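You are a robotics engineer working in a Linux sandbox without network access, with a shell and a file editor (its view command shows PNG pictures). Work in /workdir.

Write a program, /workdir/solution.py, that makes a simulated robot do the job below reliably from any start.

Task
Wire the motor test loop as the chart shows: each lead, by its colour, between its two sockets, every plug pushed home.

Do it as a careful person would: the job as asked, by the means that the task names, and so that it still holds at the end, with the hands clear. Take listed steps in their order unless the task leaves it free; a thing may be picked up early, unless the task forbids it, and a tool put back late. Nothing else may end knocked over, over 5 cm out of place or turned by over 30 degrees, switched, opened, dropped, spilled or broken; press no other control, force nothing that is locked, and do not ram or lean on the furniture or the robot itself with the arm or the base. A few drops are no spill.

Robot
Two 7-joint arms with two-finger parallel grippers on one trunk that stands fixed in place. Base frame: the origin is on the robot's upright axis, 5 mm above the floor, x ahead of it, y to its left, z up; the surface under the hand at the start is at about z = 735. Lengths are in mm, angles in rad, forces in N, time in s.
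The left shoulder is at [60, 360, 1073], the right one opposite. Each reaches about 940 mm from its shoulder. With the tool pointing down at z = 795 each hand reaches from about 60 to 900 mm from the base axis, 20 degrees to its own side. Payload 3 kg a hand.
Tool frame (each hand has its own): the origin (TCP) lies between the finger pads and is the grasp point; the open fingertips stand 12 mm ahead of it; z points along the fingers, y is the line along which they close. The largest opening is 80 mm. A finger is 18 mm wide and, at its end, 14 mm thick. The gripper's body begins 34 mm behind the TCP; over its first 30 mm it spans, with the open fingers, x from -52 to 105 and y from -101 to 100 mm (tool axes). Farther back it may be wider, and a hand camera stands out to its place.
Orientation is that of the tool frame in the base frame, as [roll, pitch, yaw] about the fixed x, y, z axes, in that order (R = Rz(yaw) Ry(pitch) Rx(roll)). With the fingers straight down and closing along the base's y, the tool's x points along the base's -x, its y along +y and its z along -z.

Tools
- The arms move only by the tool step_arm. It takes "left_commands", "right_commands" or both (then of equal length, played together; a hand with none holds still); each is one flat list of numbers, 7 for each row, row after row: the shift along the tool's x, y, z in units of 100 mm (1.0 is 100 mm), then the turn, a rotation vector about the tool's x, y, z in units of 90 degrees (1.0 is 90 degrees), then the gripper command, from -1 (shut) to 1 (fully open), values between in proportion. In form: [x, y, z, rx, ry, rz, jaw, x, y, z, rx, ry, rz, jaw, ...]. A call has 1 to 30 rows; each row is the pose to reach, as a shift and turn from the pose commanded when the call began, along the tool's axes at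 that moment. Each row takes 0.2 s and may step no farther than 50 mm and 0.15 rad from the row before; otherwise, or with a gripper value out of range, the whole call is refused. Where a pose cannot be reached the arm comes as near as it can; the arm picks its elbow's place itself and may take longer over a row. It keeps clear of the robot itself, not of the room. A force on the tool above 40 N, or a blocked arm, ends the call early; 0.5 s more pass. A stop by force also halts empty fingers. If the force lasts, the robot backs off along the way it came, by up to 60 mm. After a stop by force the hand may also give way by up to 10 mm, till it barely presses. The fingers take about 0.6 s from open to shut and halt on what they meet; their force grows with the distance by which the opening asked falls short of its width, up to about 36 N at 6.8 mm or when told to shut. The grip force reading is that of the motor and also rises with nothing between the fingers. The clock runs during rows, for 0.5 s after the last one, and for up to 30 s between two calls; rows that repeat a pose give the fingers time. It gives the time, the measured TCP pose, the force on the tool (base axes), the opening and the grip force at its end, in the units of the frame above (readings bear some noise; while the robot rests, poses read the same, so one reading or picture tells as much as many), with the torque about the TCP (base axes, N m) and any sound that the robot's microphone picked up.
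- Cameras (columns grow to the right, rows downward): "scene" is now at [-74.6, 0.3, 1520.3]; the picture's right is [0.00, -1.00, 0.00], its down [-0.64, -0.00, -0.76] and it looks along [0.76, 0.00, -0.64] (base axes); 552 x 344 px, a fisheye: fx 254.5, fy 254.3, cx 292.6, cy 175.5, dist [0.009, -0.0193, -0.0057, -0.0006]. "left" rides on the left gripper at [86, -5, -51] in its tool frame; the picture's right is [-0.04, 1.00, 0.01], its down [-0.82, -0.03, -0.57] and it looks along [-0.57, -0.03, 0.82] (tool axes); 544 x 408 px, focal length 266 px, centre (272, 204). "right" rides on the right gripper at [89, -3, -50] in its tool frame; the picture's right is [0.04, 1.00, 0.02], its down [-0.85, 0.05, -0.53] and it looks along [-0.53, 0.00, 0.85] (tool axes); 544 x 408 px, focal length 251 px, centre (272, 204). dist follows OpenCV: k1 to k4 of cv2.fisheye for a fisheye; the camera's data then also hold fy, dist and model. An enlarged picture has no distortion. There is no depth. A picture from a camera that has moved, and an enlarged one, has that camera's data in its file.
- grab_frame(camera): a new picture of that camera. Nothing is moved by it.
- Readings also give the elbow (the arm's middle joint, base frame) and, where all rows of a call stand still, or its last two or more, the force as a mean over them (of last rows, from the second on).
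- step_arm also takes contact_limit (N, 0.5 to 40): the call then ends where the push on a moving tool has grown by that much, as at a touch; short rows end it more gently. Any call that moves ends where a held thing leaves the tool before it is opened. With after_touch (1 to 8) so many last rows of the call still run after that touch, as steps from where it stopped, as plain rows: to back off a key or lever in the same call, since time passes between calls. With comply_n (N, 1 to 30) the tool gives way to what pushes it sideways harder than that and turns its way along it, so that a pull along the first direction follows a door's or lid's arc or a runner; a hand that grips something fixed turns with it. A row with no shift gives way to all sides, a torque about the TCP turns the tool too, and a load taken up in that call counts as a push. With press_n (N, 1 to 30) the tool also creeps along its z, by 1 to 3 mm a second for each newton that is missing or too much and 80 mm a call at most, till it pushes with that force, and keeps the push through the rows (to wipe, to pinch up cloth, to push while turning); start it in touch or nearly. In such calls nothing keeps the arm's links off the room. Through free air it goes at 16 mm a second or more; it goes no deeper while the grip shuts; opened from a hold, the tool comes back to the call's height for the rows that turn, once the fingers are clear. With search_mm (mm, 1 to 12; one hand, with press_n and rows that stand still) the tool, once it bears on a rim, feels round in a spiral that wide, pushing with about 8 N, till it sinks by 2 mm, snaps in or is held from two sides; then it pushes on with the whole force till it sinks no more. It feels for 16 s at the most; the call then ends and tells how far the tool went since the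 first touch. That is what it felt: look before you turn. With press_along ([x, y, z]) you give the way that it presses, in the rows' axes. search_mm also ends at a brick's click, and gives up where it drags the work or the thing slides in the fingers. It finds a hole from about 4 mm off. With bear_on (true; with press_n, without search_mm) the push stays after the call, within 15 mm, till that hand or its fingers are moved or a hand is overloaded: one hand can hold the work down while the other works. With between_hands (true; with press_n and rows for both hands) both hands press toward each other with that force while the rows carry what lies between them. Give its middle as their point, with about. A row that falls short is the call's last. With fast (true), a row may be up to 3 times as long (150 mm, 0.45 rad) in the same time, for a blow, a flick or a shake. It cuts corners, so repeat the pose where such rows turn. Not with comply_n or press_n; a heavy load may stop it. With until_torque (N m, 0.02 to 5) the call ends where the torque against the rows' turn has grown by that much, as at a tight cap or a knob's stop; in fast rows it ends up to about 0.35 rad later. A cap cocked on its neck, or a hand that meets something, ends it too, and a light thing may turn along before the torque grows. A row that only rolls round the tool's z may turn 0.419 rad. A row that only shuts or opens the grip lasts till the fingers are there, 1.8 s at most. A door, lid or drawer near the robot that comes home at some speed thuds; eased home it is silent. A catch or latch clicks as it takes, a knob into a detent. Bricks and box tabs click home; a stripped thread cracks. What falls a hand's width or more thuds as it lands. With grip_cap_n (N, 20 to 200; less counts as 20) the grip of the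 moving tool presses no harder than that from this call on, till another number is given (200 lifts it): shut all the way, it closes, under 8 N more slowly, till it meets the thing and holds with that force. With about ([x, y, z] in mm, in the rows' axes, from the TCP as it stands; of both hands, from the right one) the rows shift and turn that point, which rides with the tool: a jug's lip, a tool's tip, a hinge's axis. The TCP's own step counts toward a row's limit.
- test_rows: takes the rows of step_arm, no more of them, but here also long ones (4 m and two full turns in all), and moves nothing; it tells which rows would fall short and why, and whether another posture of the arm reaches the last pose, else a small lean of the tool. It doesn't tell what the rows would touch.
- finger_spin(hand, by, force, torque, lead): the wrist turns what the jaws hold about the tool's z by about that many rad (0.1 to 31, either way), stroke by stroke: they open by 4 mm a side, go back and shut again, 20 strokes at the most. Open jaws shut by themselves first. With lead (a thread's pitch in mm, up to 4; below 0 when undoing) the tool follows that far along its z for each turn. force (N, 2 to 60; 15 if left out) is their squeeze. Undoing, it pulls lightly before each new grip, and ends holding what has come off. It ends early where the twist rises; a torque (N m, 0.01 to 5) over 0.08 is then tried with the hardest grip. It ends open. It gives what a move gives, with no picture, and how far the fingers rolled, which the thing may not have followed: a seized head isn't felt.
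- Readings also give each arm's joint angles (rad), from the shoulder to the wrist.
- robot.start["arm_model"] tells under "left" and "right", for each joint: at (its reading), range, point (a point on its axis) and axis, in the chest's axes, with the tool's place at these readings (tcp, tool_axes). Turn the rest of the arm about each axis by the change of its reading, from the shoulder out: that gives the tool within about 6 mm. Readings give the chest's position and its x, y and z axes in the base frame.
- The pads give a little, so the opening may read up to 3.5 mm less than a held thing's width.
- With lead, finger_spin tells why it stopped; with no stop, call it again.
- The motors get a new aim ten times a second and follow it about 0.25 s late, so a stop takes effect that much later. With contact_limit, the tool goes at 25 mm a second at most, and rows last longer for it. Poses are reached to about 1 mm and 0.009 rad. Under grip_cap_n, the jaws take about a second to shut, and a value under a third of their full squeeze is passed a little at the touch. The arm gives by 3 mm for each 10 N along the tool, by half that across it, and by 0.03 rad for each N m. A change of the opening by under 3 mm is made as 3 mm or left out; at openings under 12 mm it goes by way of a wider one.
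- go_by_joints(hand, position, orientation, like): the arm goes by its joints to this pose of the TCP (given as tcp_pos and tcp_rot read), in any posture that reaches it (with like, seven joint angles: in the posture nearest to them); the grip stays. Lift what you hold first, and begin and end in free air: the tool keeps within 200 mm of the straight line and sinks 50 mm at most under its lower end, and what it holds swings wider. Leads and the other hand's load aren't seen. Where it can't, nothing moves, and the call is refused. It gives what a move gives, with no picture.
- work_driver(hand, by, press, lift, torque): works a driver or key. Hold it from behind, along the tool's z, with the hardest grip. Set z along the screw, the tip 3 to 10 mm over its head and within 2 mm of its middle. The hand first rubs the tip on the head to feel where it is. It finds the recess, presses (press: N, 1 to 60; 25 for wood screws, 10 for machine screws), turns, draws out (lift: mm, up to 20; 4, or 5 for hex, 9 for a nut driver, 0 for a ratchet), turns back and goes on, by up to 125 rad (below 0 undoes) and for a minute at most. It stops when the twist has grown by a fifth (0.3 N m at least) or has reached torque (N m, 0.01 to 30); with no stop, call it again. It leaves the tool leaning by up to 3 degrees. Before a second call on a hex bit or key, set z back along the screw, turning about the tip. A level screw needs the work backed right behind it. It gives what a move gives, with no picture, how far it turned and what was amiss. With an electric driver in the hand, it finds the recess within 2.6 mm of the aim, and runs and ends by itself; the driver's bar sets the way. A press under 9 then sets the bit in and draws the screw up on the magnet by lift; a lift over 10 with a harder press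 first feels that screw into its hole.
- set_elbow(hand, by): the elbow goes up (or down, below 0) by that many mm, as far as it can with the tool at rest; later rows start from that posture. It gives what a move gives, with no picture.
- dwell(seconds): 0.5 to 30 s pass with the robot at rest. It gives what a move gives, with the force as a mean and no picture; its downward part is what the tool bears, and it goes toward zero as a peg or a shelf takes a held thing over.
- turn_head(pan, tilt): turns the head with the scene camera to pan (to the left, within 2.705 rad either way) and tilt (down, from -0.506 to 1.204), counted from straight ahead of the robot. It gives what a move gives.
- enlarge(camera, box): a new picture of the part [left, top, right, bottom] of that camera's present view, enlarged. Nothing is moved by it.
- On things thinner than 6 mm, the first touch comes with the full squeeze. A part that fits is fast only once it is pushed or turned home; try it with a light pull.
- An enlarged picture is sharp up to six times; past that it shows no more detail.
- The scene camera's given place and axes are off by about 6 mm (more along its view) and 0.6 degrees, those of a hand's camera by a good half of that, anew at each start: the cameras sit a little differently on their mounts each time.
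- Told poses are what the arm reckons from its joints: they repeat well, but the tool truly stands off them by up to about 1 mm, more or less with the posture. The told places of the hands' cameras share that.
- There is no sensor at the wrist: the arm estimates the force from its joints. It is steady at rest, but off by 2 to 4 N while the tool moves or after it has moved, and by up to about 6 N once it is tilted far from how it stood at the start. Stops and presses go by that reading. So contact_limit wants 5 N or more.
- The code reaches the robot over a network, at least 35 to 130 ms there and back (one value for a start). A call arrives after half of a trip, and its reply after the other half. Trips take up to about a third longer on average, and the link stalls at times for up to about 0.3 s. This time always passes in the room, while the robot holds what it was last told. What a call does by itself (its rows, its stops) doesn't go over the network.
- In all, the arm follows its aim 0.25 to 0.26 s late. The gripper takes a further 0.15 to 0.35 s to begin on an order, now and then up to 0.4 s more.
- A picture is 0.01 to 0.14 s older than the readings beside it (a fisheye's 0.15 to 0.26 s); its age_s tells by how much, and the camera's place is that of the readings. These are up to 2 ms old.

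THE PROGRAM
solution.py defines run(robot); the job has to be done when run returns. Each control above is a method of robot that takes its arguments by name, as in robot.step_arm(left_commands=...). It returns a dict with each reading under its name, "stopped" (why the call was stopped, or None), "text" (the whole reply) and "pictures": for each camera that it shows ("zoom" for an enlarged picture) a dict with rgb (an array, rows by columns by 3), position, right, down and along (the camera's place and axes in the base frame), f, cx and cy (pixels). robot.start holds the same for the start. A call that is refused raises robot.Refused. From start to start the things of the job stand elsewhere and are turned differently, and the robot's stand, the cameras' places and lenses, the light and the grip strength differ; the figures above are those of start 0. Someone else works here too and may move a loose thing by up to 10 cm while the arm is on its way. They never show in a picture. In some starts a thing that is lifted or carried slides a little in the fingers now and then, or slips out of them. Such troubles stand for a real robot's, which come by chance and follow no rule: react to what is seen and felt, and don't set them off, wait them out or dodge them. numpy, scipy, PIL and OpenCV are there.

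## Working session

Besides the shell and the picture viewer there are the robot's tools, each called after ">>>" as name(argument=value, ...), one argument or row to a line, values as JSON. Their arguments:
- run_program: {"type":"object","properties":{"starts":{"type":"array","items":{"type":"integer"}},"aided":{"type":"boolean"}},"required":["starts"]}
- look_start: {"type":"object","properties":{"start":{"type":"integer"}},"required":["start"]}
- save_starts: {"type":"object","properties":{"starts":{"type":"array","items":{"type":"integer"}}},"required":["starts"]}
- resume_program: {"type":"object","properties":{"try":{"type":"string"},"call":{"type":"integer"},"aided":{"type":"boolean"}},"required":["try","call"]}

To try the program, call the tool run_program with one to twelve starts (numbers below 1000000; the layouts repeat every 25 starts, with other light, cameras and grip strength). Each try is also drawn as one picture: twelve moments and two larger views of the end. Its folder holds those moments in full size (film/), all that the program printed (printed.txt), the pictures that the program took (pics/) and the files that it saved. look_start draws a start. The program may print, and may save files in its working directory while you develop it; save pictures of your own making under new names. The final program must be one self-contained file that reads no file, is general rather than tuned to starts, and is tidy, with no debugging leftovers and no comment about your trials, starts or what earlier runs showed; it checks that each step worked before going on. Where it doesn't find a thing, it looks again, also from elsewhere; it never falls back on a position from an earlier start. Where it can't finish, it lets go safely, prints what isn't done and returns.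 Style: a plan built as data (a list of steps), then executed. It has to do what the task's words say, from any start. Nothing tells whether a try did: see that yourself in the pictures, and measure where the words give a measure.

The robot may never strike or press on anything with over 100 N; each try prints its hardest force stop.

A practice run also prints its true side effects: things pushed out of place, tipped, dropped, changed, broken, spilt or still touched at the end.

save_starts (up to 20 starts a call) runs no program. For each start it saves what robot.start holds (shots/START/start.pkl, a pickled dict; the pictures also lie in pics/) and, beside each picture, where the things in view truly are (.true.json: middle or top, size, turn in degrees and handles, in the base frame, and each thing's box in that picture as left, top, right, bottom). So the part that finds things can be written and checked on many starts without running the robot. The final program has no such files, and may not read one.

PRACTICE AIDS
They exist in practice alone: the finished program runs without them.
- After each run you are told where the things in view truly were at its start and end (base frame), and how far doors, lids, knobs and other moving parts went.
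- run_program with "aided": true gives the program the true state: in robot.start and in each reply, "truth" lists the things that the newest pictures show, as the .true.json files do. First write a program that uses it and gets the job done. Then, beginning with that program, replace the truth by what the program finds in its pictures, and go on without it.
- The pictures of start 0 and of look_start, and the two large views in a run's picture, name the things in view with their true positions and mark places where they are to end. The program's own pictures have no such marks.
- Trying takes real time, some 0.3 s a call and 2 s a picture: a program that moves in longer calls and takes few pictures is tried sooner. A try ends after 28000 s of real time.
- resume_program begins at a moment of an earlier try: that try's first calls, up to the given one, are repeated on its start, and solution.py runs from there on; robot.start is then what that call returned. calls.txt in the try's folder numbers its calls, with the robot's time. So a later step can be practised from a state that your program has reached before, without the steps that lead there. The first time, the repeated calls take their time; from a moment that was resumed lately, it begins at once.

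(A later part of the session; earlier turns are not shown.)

>>> run_program(
  starts=[112,113,114,115,116,117,118,119,120,121,122,123],
)

```text
start 112: the program ran to its end; ended at 837 s after 464 calls; force stops 0; side effects: none; picture: runs/054_start112/film.png
truly, at the start (base frame, mm): red test lead middle [681.0, 68.0, 744.0]; red plug middle [698.0, 277.0, 747.0], turned 26.0 degrees; red plug middle [664.0, -152.0, 747.0], turned -154.0 degrees; yellow test lead middle [504.0, -36.0, 743.0]; yellow plug middle [594.0, 185.0, 747.0], turned -28.0 degrees; yellow plug middle [528.0, -243.0, 747.0], turned -119.0 degrees; green test lead middle [765.0, 80.0, 744.0]; green plug middle [789.0, 322.0, 747.0], turned -3.0 degrees; green plug middle [737.0, -163.0, 747.0], turned 172.0 degrees; blue test lead middle [618.0, -11.0, 744.0]; blue plug middle [630.0, 233.0, 747.0], turned -1.0 degrees; blue plug middle [604.0, -254.0, 747.0], turned 2.0 degrees; black test lead middle [728.0, -4.0, 744.0]; black plug middle [775.0, 235.0, 747.0], turned 164.0 degrees; black plug middle [684.0, -241.0, 747.0], turned -16.0 degrees; black dimmer knob middle [704.0, 460.0, 750.0], turned -52.0 degrees
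truly, at the end (base frame, mm): red test lead middle [662.0, 148.0, 753.0]; red plug middle [792.0, 212.0, 774.0], turned -93.0 degrees; red plug middle [783.0, 83.0, 774.0], turned -94.0 degrees; yellow test lead middle [671.0, -13.0, 758.0]; yellow plug middle [786.0, 129.0, 774.0], turned -94.0 degrees; yellow plug middle [764.0, -177.0, 774.0], turned -95.0 degrees; green test lead middle [650.0, -183.0, 755.0]; green plug middle [755.0, -306.0, 774.0], turned -93.0 degrees; green plug middle [767.0, -130.0, 774.0], turned -94.0 degrees; blue test lead middle [647.0, -137.0, 755.0]; blue plug middle [773.0, -47.0, 774.0], turned 81.0 degrees; blue plug middle [758.0, -260.0, 774.0], turned 88.0 degrees; black test lead middle [677.0, 135.0, 753.0]; black plug middle [796.0, 259.0, 774.0], turned -92.0 degrees; black plug middle [777.0, -1.0, 774.0], turned 86.0 degrees; black dimmer knob middle [704.0, 460.0, 750.0], turned -52.0 degrees
truly, parts that move: brown spares box lid flap turns from 90 (shut) to 0 (open) degrees: 0 at the start, 0 to 0 on the way, 0 at the end; brown spares box lid turns from 90 (shut) to 0 (open) degrees: 0 at the start, 0 to 0 on the way, 0 at the end; brown spares box left lid wing turns from 90 (shut) to 0 (open) degrees: 0 at the start, 0 to 0 on the way, 0 at the end
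All leads are connected.

start 113: the program ran to its end; ended at 982 s after 584 calls; force stops 0; side effects: none; picture: runs/054_start113/film.png
truly, at the start (base frame, mm): red test lead middle [626.0, 238.0, 751.0]; red plug middle [581.0, 458.0, 754.0], turned -131.0 degrees; red plug middle [668.0, 11.0, 754.0], turned -144.0 degrees; yellow test lead middle [568.0, 250.0, 753.0]; yellow plug middle [517.0, 468.0, 754.0], turned -26.0 degrees; yellow plug middle [575.0, 40.0, 754.0], turned -53.0 degrees; green test lead middle [679.0, 229.0, 751.0]; green plug middle [662.0, 468.0, 754.0], turned -11.0 degrees; green plug middle [762.0, 2.0, 754.0], turned -7.0 degrees; blue test lead middle [604.0, 100.0, 751.0]; blue plug middle [608.0, 331.0, 754.0], turned -22.0 degrees; blue plug middle [638.0, -134.0, 754.0], turned -171.0 degrees; black test lead middle [727.0, 80.0, 751.0]; black plug middle [695.0, 305.0, 754.0], turned 36.0 degrees; black plug middle [696.0, -155.0, 754.0], turned -171.0 degrees; black dimmer knob middle [558.0, 619.0, 757.0], turned -57.0 degrees
truly, at the end (base frame, mm): red test lead middle [619.0, 285.0, 759.0]; red plug middle [746.0, 263.0, 782.0], turned 96.0 degrees; red plug middle [723.0, 391.0, 782.0], turned 102.0 degrees; yellow test lead middle [666.0, 133.0, 762.0]; yellow plug middle [738.0, 310.0, 782.0], turned -79.0 degrees; yellow plug middle [791.0, 7.0, 782.0], turned -85.0 degrees; green test lead middle [680.0, -67.0, 762.0]; green plug middle [783.0, 54.0, 782.0], turned -79.0 degrees; green plug middle [814.0, -121.0, 782.0], turned -81.0 degrees; blue test lead middle [670.0, 6.0, 761.0]; blue plug middle [769.0, 135.0, 782.0], turned -79.0 degrees; blue plug middle [806.0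, -74.0, 782.0], turned -81.0 degrees; black test lead middle [641.0, 279.0, 764.0]; black plug middle [760.0, 182.0, 782.0], turned -80.0 degrees; black plug middle [715.0, 438.0, 782.0], turned -80.0 degrees; orange fuse link middle [646.0, 580.0, 761.0], turned -136.0 degrees
truly, parts that move: brown spares box left lid wing turns from 90 (shut) to 0 (open) degrees: 0 at the start, 0 to 0 on the way, 0 at the end; brown spares box lid flap turns from 90 (shut) to 0 (open) degrees: 0 at the start, 0 to 0 on the way, 0 at the end
black lead: it is caught on something; trying again
black lead: the fingers do not hold it (they are 0.6 mm apart); trying again
All leads are connected.

start 114: the program ran to its end; ended at 1270 s after 762 calls; force stops 0; side effects: none; picture: runs/054_start114/film.png
truly, at the start (base frame, mm): red test lead middle [697.0, -53.0, 747.0]; red plug middle [655.0, 188.0, 750.0], turned 20.0 degrees; red plug middle [738.0, -293.0, 750.0], turned -172.0 degrees; yellow test lead middle [604.0, -37.0, 747.0]; yellow plug middle [556.0, 169.0, 751.0], turned 37.0 degrees; yellow plug middle [608.0, -260.0, 750.0], turned -136.0 degrees; green test lead middle [726.0, 91.0, 748.0]; green plug middle [700.0, 303.0, 750.0], turned -37.0 degrees; green plug middle [748.0, -144.0, 750.0], turned 175.0 degrees; blue test lead middle [552.0, 26.0, 747.0]; blue plug middle [583.0, 256.0, 750.0], turned 11.0 degrees; blue plug middle [506.0, -185.0, 750.0], turned -132.0 degrees; black test lead middle [694.0, -47.0, 748.0]; black plug middle [730.0, 174.0, 750.0], turned 166.0 degrees; black plug middle [667.0, -256.0, 750.0], turned -155.0 degrees; orange fuse link middle [741.0, 423.0, 758.0], turned -114.0 degrees
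truly, at the end (base frame, mm): red test lead middle [719.0, 208.0, 768.0]; red plug middle [778.0, 99.0, 778.0], turned -94.0 degrees; red plug middle [785.0, 228.0, 778.0], turned 86.0 degrees; yellow test lead middle [670.0, 3.0, 761.0]; yellow plug middle [763.0, -161.0, 778.0], turned -92.0 degrees; green test lead middle [642.0, -197.0, 758.0]; green plug middle [765.0, -114.0, 778.0], turned -93.0 degrees; green plug middle [755.0, -291.0, 778.0], turned 87.0 degrees; blue test lead middle [653.0, -106.0, 756.0]; blue plug middle [758.0, -244.0, 778.0], turned 87.0 degrees; black test lead middle [675.0, 169.0, 757.0]; black plug middle [788.0, 275.0, 778.0], turned -91.0 degrees; black plug middle [773.0, 16.0, 778.0], turned -94.0 degrees; black dimmer knob middle [708.0, 490.0, 753.0], turned -102.0 degrees; brown spares box lid flap middle [652.0, -591.0, 746.0], turned to 0.0 degrees (shut 90.0, open 0.0); orange fuse link middle [741.0, 426.0, 758.0], turned -102.0 degrees
truly, parts that move: brown spares box lid flap turns from 90 (shut) to 0 (open) degrees: 0 at the start, 0 to 0 on the way, 0 at the end; brown spares box left lid wing turns from 90 (shut) to 0 (open) degrees: 0 at the start, 0 to 0 on the way, 0 at the end; brown spares box lid turns from 90 (shut) to 0 (open) degrees: 0 at the start, 0 to 0 on the way, 0 at the end
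red lead: the fingers do not hold it (they are 0.0 mm apart); trying again
red lead: seen from close by, it cannot be taken there; trying again
All leads are connected.

start 115: the program ran to its end; ended at 962 s after 557 calls; force stops 0; side effects: none; picture: runs/054_start115/film.png
truly, at the start (base frame, mm): red test lead middle [614.0, 283.0, 748.0]; red plug middle [516.0, 505.0, 750.0], turned -156.0 degrees; red plug middle [666.0, 60.0, 750.0], turned -18.0 degrees; yellow test lead middle [516.0, 301.0, 747.0]; yellow plug middle [429.0, 512.0, 750.0], turned 40.0 degrees; yellow plug middle [526.0, 62.0, 750.0], turned -170.0 degrees; green test lead middle [656.0, 238.0, 748.0]; green plug middle [611.0, 461.0, 750.0], turned 158.0 degrees; green plug middle [725.0, 15.0, 750.0], turned -5.0 degrees; blue test lead middle [638.0, 290.0, 748.0]; blue plug middle [616.0, 516.0, 750.0], turned -143.0 degrees; blue plug middle [617.0, 79.0, 750.0], turned -61.0 degrees; black test lead middle [744.0, 151.0, 747.0]; black plug middle [686.0, 389.0, 750.0], turned -168.0 degrees; black plug middle [805.0, -85.0, 750.0], turned 18.0 degrees; orange fuse link middle [558.0, 623.0, 757.0], turned -47.0 degrees
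truly, at the end (base frame, mm): red test lead middle [581.0, 359.0, 758.0]; red plug middle [717.0, 328.0, 779.0], turned 103.0 degrees; red plug middle [685.0, 454.0, 779.0], turned -78.0 degrees; yellow test lead middle [646.0, 193.0, 759.0]; yellow plug middle [706.0, 374.0, 779.0], turned 126.0 degrees; green test lead middle [670.0, 26.0, 756.0]; green plug middle [813.0, -50.0, 779.0], turned -78.0 degrees; blue test lead middle [660.0, 83.0, 759.0]; blue plug middle [749.0, 202.0, 779.0], turned 104.0 degrees; blue plug middle [801.0, -4.0, 779.0], turned 104.0 degrees; black test lead middle [598.0, 352.0, 758.0]; black plug middle [674.0, 500.0, 779.0], turned -76.0 degrees; orange fuse link middle [558.0, 623.0, 757.0], turned -47.0 degrees; brown spares box left lid wing middle [730.0, -477.0, 746.0], turned to 0.0 degrees (shut 90.0, open 0.0); black dimmer knob middle [596.0, 677.0, 753.0], turned -99.0 degrees; brown spares box left back ear middle [744.0, -576.0, 746.0], turned to 0.0 degrees (shut 90.0, open 0.0)
truly, parts that move: brown spares box left lid wing turns from 90 (shut) to 0 (open) degrees: 0 at the start, 0 to 0 on the way, 0 at the end; brown spares box lid flap turns from 90 (shut) to 0 (open) degrees: 0 at the start, 0 to 0 on the way, 0 at the end; brown spares box left back ear turns from 90 (shut) to 0 (open) degrees: 0 at the start, 0 to 0 on the way, 0 at the end; brown spares box lid turns from 90 (shut) to 0 (open) degrees: 0 at the start, 0 to 0 on the way, 0 at the end; brown spares box right lid wing turns from 90 (shut) to 0 (open) degrees: 0 at the start, 0 to 0 on the way, 0 at the end
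All leads are connected.

start 116: the program ran to its end; ended at 951 s after 534 calls; force stops 0; side effects: none; picture: runs/054_start116/film.png
truly, at the start (base frame, mm): red test lead middle [644.0, 32.0, 739.0]; red plug middle [734.0, 232.0, 742.0], turned -163.0 degrees; red plug middle [612.0, -189.0, 742.0], turned -5.0 degrees; yellow test lead middle [591.0, -50.0, 741.0]; yellow plug middle [628.0, 185.0, 742.0], turned 170.0 degrees; yellow plug middle [527.0, -265.0, 742.0], turned -52.0 degrees; green test lead middle [744.0, 42.0, 739.0]; green plug middle [806.0, 268.0, 742.0], turned 27.0 degrees; green plug middle [643.0, -180.0, 742.0], turned 155.0 degrees; blue test lead middle [564.0, -136.0, 739.0]; blue plug middle [566.0, 108.0, 742.0], turned 178.0 degrees; blue plug middle [556.0, -380.0, 742.0], turned 1.0 degrees; black test lead middle [697.0, -88.0, 738.0]; black plug middle [734.0, 154.0, 742.0], turned 168.0 degrees; black plug middle [670.0, -331.0, 742.0], turned -4.0 degrees; orange fuse link middle [756.0, 316.0, 749.0], turned -68.0 degrees
truly, at the end (base frame, mm): red test lead middle [666.0, 60.0, 750.0]; red plug middle [776.0, -27.0, 770.0], turned 79.0 degrees; red plug middle [801.0, 100.0, 770.0], turned 88.0 degrees; yellow test lead middle [656.0, -115.0, 750.0]; yellow plug middle [785.0, 19.0, 770.0], turned 78.0 degrees; yellow plug middle [728.0, -283.0, 770.0], turned 80.0 degrees; green test lead middle [628.0, -259.0, 749.0]; green plug middle [704.0, -411.0, 770.0], turned 78.0 degrees; green plug middle [737.0, -236.0, 770.0], turned -102.0 degrees; blue test lead middle [616.0, -235.0, 748.0]; blue plug middle [713.0, -364.0, 770.0], turned 78.0 degrees; blue plug middle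 [752.0, -155.0, 770.0], turned 80.0 degrees; black test lead middle [676.0, 42.0, 752.0]; black plug middle [761.0, -109.0, 770.0], turned -101.0 degrees; black dimmer knob middle [758.0, 397.0, 744.0], turned -138.0 degrees; brown spares box lid flap middle [564.0, -695.0, 738.0], turned to 0.0 degrees (shut 90.0, open 0.0)
truly, parts that move: brown spares box lid flap turns from 90 (shut) to 0 (open) degrees: 0 at the start, 0 to 0 on the way, 0 at the end; brown spares box left lid wing turns from 90 (shut) to 0 (open) degrees: 0 at the start, 0 to 0 on the way, 0 at the end; brown spares box lid turns from 90 (shut) to 0 (open) degrees: 0 at the start, 0 to 0 on the way, 0 at the end; brown spares box right lid wing turns from 90 (shut) to 0 (open) degrees: 0 at the start, 0 to 0 on the way, 0 at the end
black lead: the plug does not sit well in the fingers; trying again
All leads are connected.

start 117: the program ran to its end; ended at 919 s after 533 calls; force stops 0; side effects: none; picture: runs/054_start117/film.png
truly, at the start (base frame, mm): red test lead middle [666.0, 154.0, 747.0]; red plug middle [631.0, 340.0, 749.0], turned -104.0 degrees; red plug middle [639.0, -54.0, 749.0], turned -138.0 degrees; yellow test lead middle [566.0, 141.0, 746.0]; yellow plug middle [506.0, 344.0, 749.0], turned 59.0 degrees; yellow plug middle [545.0, -82.0, 749.0], turned -146.0 degrees; green test lead middle [744.0, 231.0, 746.0]; green plug middle [663.0, 455.0, 749.0], turned 30.0 degrees; green plug middle [781.0, -9.0, 749.0], turned -170.0 degrees; blue test lead middle [674.0, 107.0, 746.0]; blue plug middle [583.0, 327.0, 749.0], turned 22.0 degrees; blue plug middle [715.0, -109.0, 749.0], turned -26.0 degrees; black test lead middle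 [727.0, 42.0, 746.0]; black plug middle [658.0, 276.0, 749.0], turned -166.0 degrees; black plug middle [798.0, -190.0, 749.0], turned 22.0 degrees
truly, at the end (base frame, mm): red test lead middle [615.0, 293.0, 756.0]; red plug middle [729.0, 360.0, 776.0], turned -80.0 degrees; red plug middle [748.0, 231.0, 776.0], turned -81.0 degrees; yellow test lead middle [661.0, 114.0, 758.0]; yellow plug middle [741.0, 276.0, 776.0], turned -81.0 degrees; yellow plug middle [784.0, -26.0, 776.0], turned -83.0 degrees; green test lead middle [671.0, -89.0, 758.0]; green plug middle [778.0, 19.0, 776.0], turned -79.0 degrees; green plug middle [803.0, -155.0, 776.0], turned -84.0 degrees; blue test lead middle [662.0, -9.0, 757.0]; blue plug middle [796.0, -110.0, 776.0], turned -83.0 degrees; black test lead middle [632.0, 259.0, 754.0]; black plug middle [723.0, 405.0, 776.0], turned -84.0 degrees; orange fuse link middle [684.0, 529.0, 757.0], turned -110.0 degrees; black dimmer knob middle [620.0, 615.0, 751.0], turned -52.0 degrees; brown spares box left lid wing middle [673.0, -572.0, 745.0], turned to 0.0 degrees (shut 90.0, open 0.0)
truly, parts that move: brown spares box lid flap turns from 90 (shut) to 0 (open) degrees: 0 at the start, 0 to 0 on the way, 0 at the end; brown spares box left lid wing turns from 90 (shut) to 0 (open) degrees: 0 at the start, 0 to 0 on the way, 0 at the end; brown spares box left back ear turns from 90 (shut) to 0 (open) degrees: 0 at the start, 0 to 0 on the way, 0 at the end; brown spares box lid turns from 90 (shut) to 0 (open) degrees: 0 at the start, 0 to 0 on the way, 0 at the end; brown spares box right lid wing turns from 90 (shut) to 0 (open) degrees: 0 at the start, 0 to 0 on the way, 0 at the end
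red lead: it is caught on something; trying again
All leads are connected.

start 118: the program ran to its end; ended at 826 s after 492 calls; force stops 0; side effects: none; picture: runs/054_start118/film.png
truly, at the start (base frame, mm): red test lead middle [643.0, 83.0, 743.0]; red plug middle [637.0, 326.0, 746.0], turned 128.0 degrees; red plug middle [648.0, -159.0, 746.0], turned 177.0 degrees; yellow test lead middle [629.0, 73.0, 743.0]; yellow plug middle [664.0, 307.0, 746.0], turned 5.0 degrees; yellow plug middle [597.0, -162.0, 746.0], turned 172.0 degrees; green test lead middle [737.0, -99.0, 743.0]; green plug middle [738.0, 140.0, 746.0], turned -7.0 degrees; green plug middle [686.0, -329.0, 746.0], turned 157.0 degrees; blue test lead middle [606.0, -11.0, 744.0]; blue plug middle [554.0, 219.0, 746.0], turned -141.0 degrees; blue plug middle [600.0, -243.0, 746.0], turned -27.0 degrees; black test lead middle [688.0, -54.0, 743.0]; black plug middle [728.0, 184.0, 746.0], turned 177.0 degrees; black plug middle [676.0, -295.0, 746.0], turned 7.0 degrees; orange fuse link middle [756.0, 462.0, 752.0], turned -36.0 degrees
truly, at the end (base frame, mm): red test lead middle [674.0, 133.0, 753.0]; red plug middle [794.0, 73.0, 772.0], turned -61.0 degrees; red plug middle [802.0, 203.0, 772.0], turned -95.0 degrees; yellow test lead middle [684.0, -29.0, 753.0]; yellow plug middle [797.0, 118.0, 772.0], turned -93.0 degrees; yellow plug middle [778.0, -186.0, 772.0], turned -95.0 degrees; green test lead middle [660.0, -209.0, 752.0]; green plug middle [770.0, -316.0, 772.0], turned -91.0 degrees; green plug middle [781.0, -141.0, 772.0], turned 90.0 degrees; blue test lead middle [663.0, -157.0, 757.0]; blue plug middle [786.0, -57.0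, 772.0], turned 62.0 degrees; blue plug middle [773.0, -271.0, 772.0], turned 87.0 degrees; black test lead middle [684.0, 122.0, 752.0]; black plug middle [789.0, -12.0, 772.0], turned 85.0 degrees; black plug middle [805.0, 248.0, 772.0], turned 88.0 degrees; black dimmer knob middle [715.0, 506.0, 749.0], turned -88.0 degrees
truly, parts that move: brown spares box lid flap turns from 90 (shut) to 0 (open) degrees: 0 at the start, 0 to 0 on the way, 0 at the end
All leads are connected.

start 119: the program ran to its end; ended at 788 s after 462 calls; force stops 0; side effects: none; picture: runs/054_start119/film.png
truly, at the start (base frame, mm): red test lead middle [592.0, -5.0, 747.0]; red plug middle [600.0, 209.0, 749.0], turned -53.0 degrees; red plug middle [571.0, -225.0, 749.0], turned 179.0 degrees; yellow test lead middle [519.0, 98.0, 747.0]; yellow plug middle [518.0, 325.0, 749.0], turned -48.0 degrees; yellow plug middle [559.0, -131.0, 749.0], turned -140.0 degrees; green test lead middle [684.0, 72.0, 746.0]; green plug middle [704.0, 286.0, 749.0], turned 67.0 degrees; green plug middle [664.0, -163.0, 749.0], turned 175.0 degrees; blue test lead middle [594.0, 11.0, 747.0]; blue plug middle [588.0, 237.0, 749.0], turned -37.0 degrees; blue plug middle [648.0, -220.0, 749.0], turned 177.0 degrees; black test lead middle [704.0, 25.0, 747.0]; black plug middle [643.0, 254.0, 749.0], turned 9.0 degrees; black plug middle [729.0, -208.0, 749.0], turned -170.0 degrees; orange fuse link middle [637.0, 500.0, 757.0], turned -36.0 degrees
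truly, at the end (base frame, mm): red test lead middle [619.0, 252.0, 756.0]; red plug middle [732.0, 336.0, 776.0], turned -76.0 degrees; yellow test lead middle [663.0, 94.0, 759.0]; yellow plug middle [743.0, 253.0, 776.0], turned -81.0 degrees; yellow plug middle [781.0, -50.0, 776.0], turned -85.0 degrees; green test lead middle [666.0, -113.0, 757.0]; green plug middle [797.0, -179.0, 776.0], turned 99.0 degrees; green plug middle [776.0, -5.0, 776.0], turned 97.0 degrees; blue test lead middle [661.0, -47.0, 756.0]; blue plug middle [765.0, 79.0, 776.0], turned -83.0 degrees; blue plug middle [792.0, -134.0, 776.0], turned -84.0 degrees; black test lead middle [635.0, 228.0, 755.0]; black plug middle [759.0, 124.0, 776.0], turned -82.0 degrees; orange fuse link middle [637.0, 500.0, 757.0], turned -36.0 degrees; black dimmer knob middle [576.0, 560.0, 752.0], turned -48.0 degrees; white switch module middle [720.0, 527.0, 763.0], turned -47.0 degrees
truly, parts that move: brown spares box left lid wing turns from 90 (shut) to 0 (open) degrees: 0 at the start, 0 to 0 on the way, 0 at the end; brown spares box lid flap turns from 90 (shut) to 0 (open) degrees: 0 at the start, 0 to 0 on the way, 0 at the end
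All leads are connected.

start 120: the program ran to its end; ended at 828 s after 454 calls; force stops 0; side effects: none; picture: runs/054_start120/film.png
truly, at the start (base frame, mm): red test lead middle [649.0, 216.0, 735.0]; red plug middle [665.0, 452.0, 738.0], turned -34.0 degrees; red plug middle [651.0, -27.0, 738.0], turned -180.0 degrees; yellow test lead middle [592.0, 86.0, 737.0]; yellow plug middle [603.0, 308.0, 738.0], turned -37.0 degrees; yellow plug middle [683.0, -120.0, 738.0], turned -10.0 degrees; green test lead middle [725.0, 181.0, 735.0]; green plug middle [747.0, 386.0, 738.0], turned -33.0 degrees; green plug middle [757.0, -29.0, 738.0], turned 160.0 degrees; blue test lead middle [557.0, 25.0, 735.0]; blue plug middle [534.0, 267.0, 738.0], turned -171.0 degrees; blue plug middle [568.0, -218.0, 738.0], turned -6.0 degrees; black test lead middle [678.0, 116.0, 735.0]; black plug middle [644.0, 357.0, 738.0], turned 9.0 degrees; black plug middle [744.0, -102.0, 738.0], turned -118.0 degrees; orange fuse link middle [692.0, 552.0, 745.0], turned -74.0 degrees
truly, at the end (base frame, mm): red test lead middle [650.0, 215.0, 746.0]; red plug middle [771.0, 188.0, 766.0], turned -85.0 degrees; yellow test lead middle [683.0, 58.0, 747.0]; yellow plug middle [767.0, 235.0, 766.0], turned -83.0 degrees; yellow plug middle [792.0, -71.0, 766.0], turned -86.0 degrees; green test lead middle [671.0, -114.0, 746.0]; green plug middle [788.0, -24.0, 766.0], turned -85.0 degrees; green plug middle [803.0, -201.0, 766.0], turned -86.0 degrees; blue test lead middle [671.0, -61.0, 746.0]; blue plug middle [781.0, 58.0, 766.0], turned -92.0 degrees; blue plug middle [799.0, -153.0, 766.0], turned 97.0 degrees; black test lead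 middle [654.0, 231.0, 744.0]; black plug middle [756.0, 365.0, 766.0], turned -84.0 degrees; black dimmer knob middle [639.0, 571.0, 740.0], turned -70.0 degrees; orange fuse link middle [692.0, 552.0, 745.0], turned -74.0 degrees; brown spares box left lid wing middle [651.0, -608.0, 734.0], turned to 0.0 degrees (shut 90.0, open 0.0)
truly, parts that move: brown spares box lid flap turns from 90 (shut) to 0 (open) degrees: 0 at the start, 0 to 0 on the way, 0 at the end; brown spares box left lid wing turns from 90 (shut) to 0 (open) degrees: 0 at the start, 0 to 0 on the way, 0 at the end
All leads are connected.

start 121: the program ran to its end; ended at 814 s after 452 calls; force stops 0; side effects: none; picture: runs/054_start121/film.png
truly, at the start (base frame, mm): red test lead middle [574.0, 282.0, 739.0]; red plug middle [562.0, 525.0, 741.0], turned 5.0 degrees; red plug middle [571.0, 39.0, 741.0], turned -169.0 degrees; yellow test lead middle [572.0, 155.0, 739.0]; yellow plug middle [541.0, 381.0, 741.0], turned 163.0 degrees; yellow plug middle [661.0, -53.0, 741.0], turned 5.0 degrees; green test lead middle [659.0, 296.0, 738.0]; green plug middle [611.0, 529.0, 741.0], turned -6.0 degrees; green plug middle [743.0, 69.0, 741.0], turned -159.0 degrees; blue test lead middle [477.0, 166.0, 738.0]; blue plug middle [460.0, 396.0, 741.0], turned 8.0 degrees; blue plug middle [595.0, -24.0, 741.0], turned -126.0 degrees; black test lead middle [675.0, 212.0, 739.0]; black plug middle [648.0, 429.0, 741.0], turned -140.0 degrees; black plug middle [696.0, 0.0, 741.0], turned 36.0 degrees; orange fuse link middle [540.0, 597.0, 749.0], turned -103.0 degrees
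truly, at the end (base frame, mm): red test lead middle [581.0, 352.0, 747.0]; red plug middle [688.0, 441.0, 768.0], turned 101.0 degrees; red plug middle [718.0, 315.0, 768.0], turned 104.0 degrees; yellow test lead middle [649.0, 183.0, 750.0]; yellow plug middle [780.0, 62.0, 768.0], turned -76.0 degrees; yellow plug middle [708.0, 358.0, 768.0], turned -78.0 degrees; green test lead middle [668.0, 10.0, 747.0]; green plug middle [769.0, 106.0, 768.0], turned -75.0 degrees; green plug middle [810.0, -64.0, 768.0], turned -121.0 degrees; blue test lead middle [658.0, 66.0, 748.0]; blue plug middle [749.0, 188.0, 768.0], turned -76.0 degrees; blue plug middle [800.0, -21.0, 768.0], turned -86.0 degrees; black test lead middle [602.0, 330.0, 746.0]; black plug middle [677.0, 485.0, 768.0], turned -68.0 degrees; black plug middle [738.0, 232.0, 768.0], turned 104.0 degrees; orange fuse link middle [540.0, 597.0, 749.0], turned -103.0 degrees
truly, parts that move: brown spares box lid flap turns from 90 (shut) to 0 (open) degrees: 0 at the start, 0 to 0 on the way, 0 at the end; brown spares box left lid wing turns from 90 (shut) to 0 (open) degrees: 0 at the start, 0 to 0 on the way, 0 at the end; brown spares box left back ear turns from 90 (shut) to 0 (open) degrees: 0 at the start, 0 to 0 on the way, 0 at the end; brown spares box right lid wing turns from 90 (shut) to 0 (open) degrees: 0 at the start, 0 to 0 on the way, 0 at the end; brown spares box lid turns from 90 (shut) to 0 (open) degrees: 0 at the start, 0 to 0 on the way, 0 at the end
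All leads are connected.

start 122: the program ran to its end; ended at 1083 s after 619 calls; force stops 0; side effects: none; picture: runs/054_start122/film.png
truly, at the start (base frame, mm): red test lead middle [640.0, 203.0, 740.0]; red plug middle [602.0, 444.0, 743.0], turned 88.0 degrees; red plug middle [677.0, -38.0, 743.0], turned -175.0 degrees; yellow test lead middle [493.0, 164.0, 740.0]; yellow plug middle [501.0, 378.0, 743.0], turned 152.0 degrees; yellow plug middle [572.0, -48.0, 743.0], turned 3.0 degrees; green test lead middle [699.0, 56.0, 743.0]; green plug middle [720.0, 271.0, 743.0], turned 153.0 degrees; green plug middle [808.0, -150.0, 743.0], turned 32.0 degrees; blue test lead middle [616.0, 88.0, 740.0]; blue plug middle [527.0, 310.0, 743.0], turned -152.0 degrees; blue plug middle [606.0, -138.0, 743.0], turned -29.0 degrees; black test lead middle [663.0, 114.0, 742.0]; black plug middle [645.0, 344.0, 744.0], turned -96.0 degrees; black plug middle [728.0, -112.0, 743.0], turned -8.0 degrees; orange fuse link middle [602.0, 527.0, 750.0], turned -24.0 degrees
truly, at the end (base frame, mm): red test lead middle [604.0, 284.0, 752.0]; red plug middle [737.0, 249.0, 772.0], turned -80.0 degrees; red plug middle [715.0, 377.0, 772.0], turned 101.0 degrees; yellow test lead middle [654.0, 135.0, 756.0]; yellow plug middle [729.0, 296.0, 772.0], turned 99.0 degrees; yellow plug middle [782.0, -7.0, 772.0], turned -96.0 degrees; green test lead middle [677.0, -38.0, 753.0]; green plug middle [774.0, 40.0, 772.0], turned 100.0 degrees; green plug middle [805.0, -135.0, 772.0], turned 100.0 degrees; blue test lead middle [659.0, 1.0, 750.0]; blue plug middle [760.0, 121.0, 772.0], turned 99.0 degrees; blue plug middle [797.0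, -88.0, 772.0], turned 101.0 degrees; black test lead middle [624.0, 278.0, 758.0]; black plug middle [752.0, 168.0, 772.0], turned 99.0 degrees; orange fuse link middle [602.0, 527.0, 750.0], turned -24.0 degrees; brown spares box left lid wing middle [691.0, -555.0, 739.0], turned to 0.0 degrees (shut 90.0, open 0.0)
truly, parts that move: brown spares box lid flap turns from 90 (shut) to 0 (open) degrees: 0 at the start, 0 to 0 on the way, 0 at the end; brown spares box left lid wing turns from 90 (shut) to 0 (open) degrees: 0 at the start, 0 to 0 on the way, 0 at the end; brown spares box lid turns from 90 (shut) to 0 (open) degrees: 0 at the start, 0 to 0 on the way, 0 at the end; brown spares box left back ear turns from 90 (shut) to 0 (open) degrees: 0 at the start, 0 to 0 on the way, 0 at the end; brown spares box right lid wing turns from 90 (shut) to 0 (open) degrees: 0 at the start, 0 to 0 on the way, 0 at the end
black lead: the fingers do not hold it (they are 26.3 mm apart); trying again
black lead: the left arm did not get there (out of reach); trying again
black lead: the fingers do not hold it (they are 26.7 mm apart); trying again
black lead: the left arm did not get there (out of reach); trying again
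All leads are connected.

start 123: the program ran to its end; ended at 905 s after 521 calls; force stops 0; side effects: none; picture: runs/054_start123/film.png
truly, at the start (base frame, mm): red test lead middle [622.0, -24.0, 750.0]; red plug middle [634.0, 187.0, 753.0], turned -141.0 degrees; red plug middle [625.0, -230.0, 753.0], turned -124.0 degrees; yellow test lead middle [546.0, -78.0, 750.0]; yellow plug middle [594.0, 148.0, 753.0], turned 153.0 degrees; yellow plug middle [557.0, -311.0, 753.0], turned -7.0 degrees; green test lead middle [764.0, -52.0, 750.0]; green plug middle [816.0, 183.0, 753.0], turned -17.0 degrees; green plug middle [654.0, -251.0, 753.0], turned 127.0 degrees; blue test lead middle [550.0, -159.0, 750.0]; blue plug middle [607.0, 78.0, 753.0], turned -11.0 degrees; blue plug middle [493.0, -397.0, 753.0], turned -9.0 degrees; black test lead middle [736.0, -138.0, 750.0]; black plug middle [752.0, 102.0, 753.0], turned -171.0 degrees; black plug middle [716.0, -376.0, 753.0], turned 12.0 degrees; orange fuse link middle [731.0, 354.0, 760.0], turned -97.0 degrees
truly, at the end (base frame, mm): red test lead middle [672.0, 74.0, 760.0]; red plug middle [782.0, 3.0, 781.0], turned 76.0 degrees; red plug middle [804.0, 131.0, 781.0], turned -106.0 degrees; yellow test lead middle [662.0, -85.0, 761.0]; yellow plug middle [790.0, 49.0, 781.0], turned -99.0 degrees; yellow plug middle [738.0, -254.0, 780.0], turned -103.0 degrees; green test lead middle [616.0, -265.0, 759.0]; green plug middle [716.0, -382.0, 781.0], turned -92.0 degrees; green plug middle [746.0, -208.0, 781.0], turned -100.0 degrees; blue test lead middle [627.0, -201.0, 761.0]; blue plug middle [724.0, -335.0, 781.0], turned 81.0 degrees; blue plug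 middle [760.0, -125.0, 781.0], turned 80.0 degrees; black test lead middle [680.0, 76.0, 760.0]; black plug middle [768.0, -79.0, 781.0], turned 80.0 degrees; black dimmer knob middle [717.0, 424.0, 755.0], turned -134.0 degrees; orange fuse link middle [731.0, 354.0, 760.0], turned -97.0 degrees
truly, parts that move: brown spares box lid flap turns from 90 (shut) to 0 (open) degrees: 0 at the start, 0 to 0 on the way, 0 at the end; brown spares box lid turns from 90 (shut) to 0 (open) degrees: 0 at the start, 0 to 0 on the way, 0 at the end; brown spares box left lid wing turns from 90 (shut) to 0 (open) degrees: 0 at the start, 0 to 0 on the way, 0 at the end; brown spares box right lid wing turns from 90 (shut) to 0 (open) degrees: 0 at the start, 0 to 0 on the way, 0 at the end
All leads are connected.
```

```bash
cd /workdir && cat dev/chk.py && python dev/chk.py <<'E'
112 r792,212 r783,83 y786,129 y764,-177 g755,-306 g767,-130 b773,-47 b758,-260 k796,259 k777,-1
113 r746,263 r723,391 y738,310 y791,7 g783,54 g814,-121 b769,135 b806,-74 k760,182 k715,438
114 r778,99 r785,228 y763,-161 g765,-114 g755,-291 b758,-244 k788,275 k773,16
115 r717,328 r685,454 y706,374 g813,-50 b749,202 b801,-4 k674,500
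116 r776,-27 r801,100 y785,19 y728,-283 g704,-411 g737,-236 b713,-364 b752,-155 k761,-109
117 r729,360 r748,231 y741,276 y784,-26 g778,19 g803,-155 b796,-110 k723,405
118 r794,73 r802,203 y797,118 y778,-186 g770,-316 g781,-141 b786,-57 b773,-271 k789,-12 k805,248
119 r732,336 y743,253 y781,-50 g797,-179 g776,-5 b765,79 b792,-134 k759,124
120 r771,188 y767,235 y792,-71 g788,-24 g803,-201 b781,58 b799,-153 k756,365
121 r688,441 r718,315 y780,62 y708,358 g769,106 g810,-64 b749,188 b800,-21 k677,485 k738,232
122 r737,249 r715,377 y729,296 y782,-7 g774,40 g805,-135 b760,121 b797,-88 k752,168
123 r782,3 r804,131 y790,49 y738,-254 g716,-382 g746,-208 b724,-335 b760,-125 k768,-79
E
cat dev/m.py; ls runs/054_start114/pics | tail -24
```

```text
import numpy as np,sys
U=np.array([283,236,153,107,23,-23,-107,-153,-237,-283.])
W=dict(r=[1,3],y=[2,7],g=[6,9],b=[5,8],k=[0,4])
for line in sys.stdin:
    name,*items=line.split()
    if not items: continue
    C=[i[0] for i in items];P=np.array([[float(v) for v in i[1:].split(',')] for i in items])
    m=P[:,:2].mean(0);d=np.linalg.svd(P[:,:2]-m)[2][0];d*=np.sign(d[1]);u=(P[:,:2]-m)@d;n=(P[:,:2]-m)@[d[1],-d[0]]
    o=min(np.arange(-200,200,.5),key=lambda o:sum(np.abs(U[W[c]]-x-o).min() for c,x in zip(C,u)))
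    S=[W[c][np.abs(U[W[c]]-x-o).argmin()] for c,x in zip(C,u)]
    print(name,'n',len(S),'off line %.1f'%np.abs(n).max(),'off socket %.1f'%np.abs(U[S]-u-o).max(),'unlisted',sorted(set(range(10))-set(S)),'mid',(m-o*d).round(1))
112 n 10 off line 0.4 off socket 0.6 unlisted [] mid [775.1 -23.8]
113 n 10 off line 0.4 off socket 1.4 unlisted [] mid [764.4 159. ]
114 n 8 off line 0.4 off socket 1.0 unlisted [2, 5] mid [771.6  -7.5]
115 n 7 off line 0.4 off socket 0.9 unlisted [4, 6, 7] mid [743.2 225.2]
116 n 9 off line 0.5 off socket 1.1 unlisted [0] mid [ 756.6 -131.9]
117 n 8 off line 0.4 off socket 1.4 unlisted [4, 5] mid [762.8 125. ]
118 n 10 off line 0.1 off socket 1.5 unlisted [] mid [787.5 -34.1]
119 n 8 off line 0.5 off socket 0.5 unlisted [0, 3] mid [762.  101.6]
120 n 8 off line 0.4 off socket 1.2 unlisted [1, 4] mid [779.5  82. ]
121 n 10 off line 0.4 off socket 1.4 unlisted [] mid [743.7 210.2]
122 n 9 off line 0.4 off socket 1.0 unlisted [0] mid [755.8 144.5]
123 n 9 off line 0.1 off socket 0.9 unlisted [0] mid [ 764.  -102.3]
import sys,cv2,numpy as np,os
def montage(ims,out,cols=3,names=None,w=None):
    if w: ims=[cv2.resize(i,(w,int(i.shape[0]*w/i.shape[1])),interpolation=cv2.INTER_AREA) for i in ims]
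    H=max(i.shape[0] for i in ims);W=max(i.shape[1] for i in ims)
    rows=(len(ims)+cols-1)//cols
    m=np.zeros((rows*H,min(cols,len(ims))*W,3),np.uint8)
    for k,i in enumerate(ims):
        if i.ndim==2: i=np.dstack([i]*3)
        i=np.ascontiguousarray(i)
        if names: cv2.putText(i,str(names[k]),(4,14),0,.45,(255,0,255),1)
        m[k//cols*H:k//cols*H+i.shape[0],k%cols*W:k%cols*W+i.shape[1]]=i
    cv2.imwrite(out,m)
if __name__=='__main__':
    a=sys.argv[1:];cols=3;w=None
    if a[0].isdigit(): cols=int(a.pop(0))
    if a[0].isdigit(): w=int(a.pop(0))
    montage([cv2.imread(f) for f in a],'/workdir/dev/v.png',cols,[os.path.basename(f) for f in a],w)
779_zoom.json
779_zoom.png
790_zoom.json
790_zoom.png
795_zoom.json
795_zoom.png
797_zoom.json
797_zoom.png
799_zoom.json
799_zoom.png
801_zoom.json
801_zoom.png
803_zoom.json
803_zoom.png
805_zoom.json
805_zoom.png
810_zoom.json
810_zoom.png
812_zoom.json
812_zoom.png
814_zoom.json
814_zoom.png
816_zoom.json
816_zoom.png
```

View /workdir/runs/054_start114/film.png

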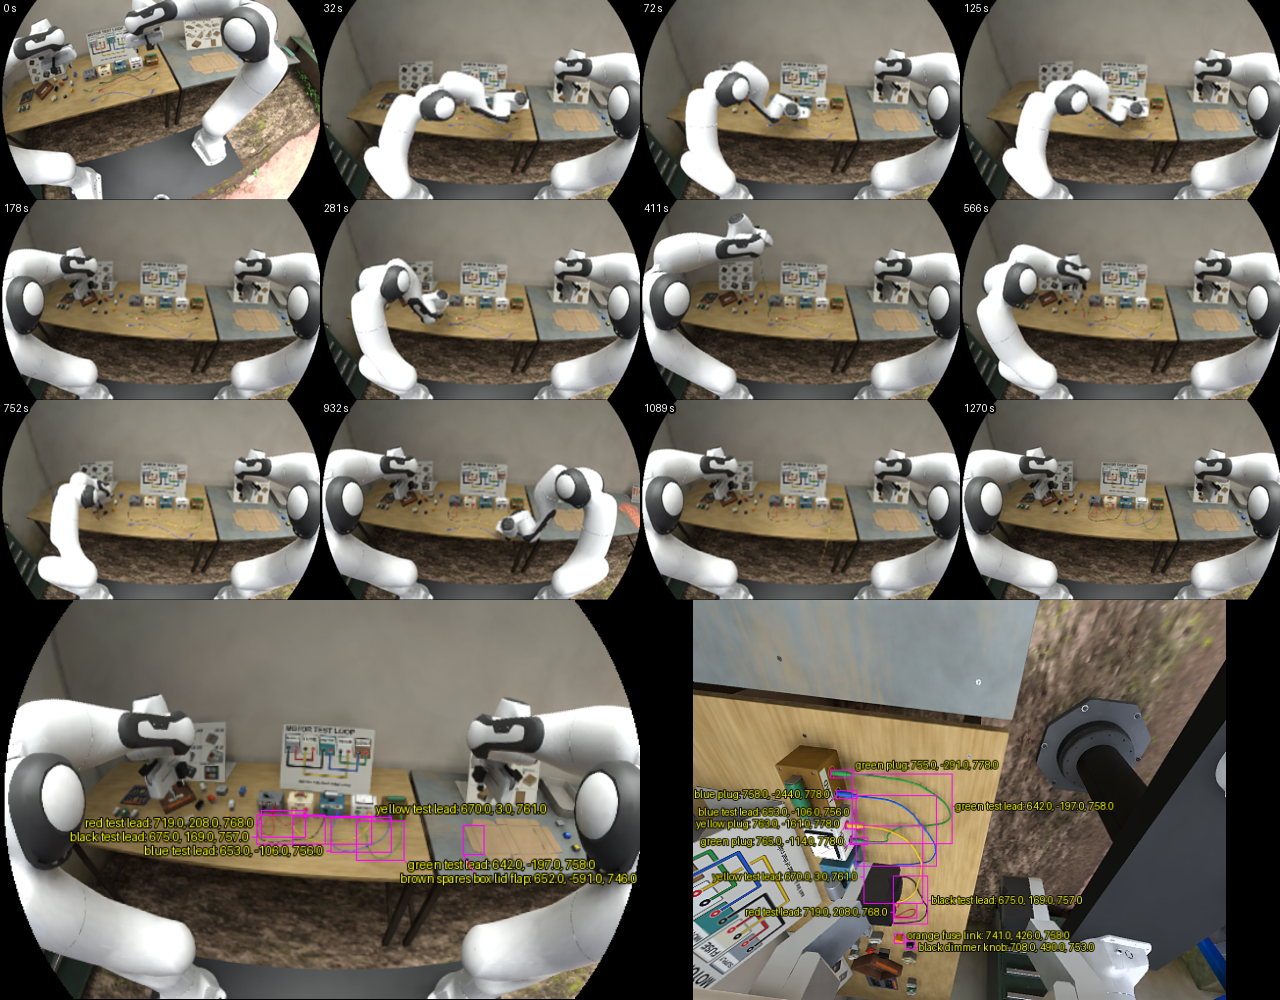

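```bash
cd /workdir && F=""; for s in 114 115 116 117; do F="$F $(ls runs/054_start$s/pics/*.png | sort -V | tail -10)"; done; python dev/m.py 10 190 $F; cp dev/v.png dev/v1.png; F=""; for s in 119 120 122 123; do F="$F $(ls runs/054_start$s/pics/*.png | sort -V | tail -10)"; done; python dev/m.py 10 190 $F; cp dev/v.png dev/v2.png
```

```text
(no output)
```

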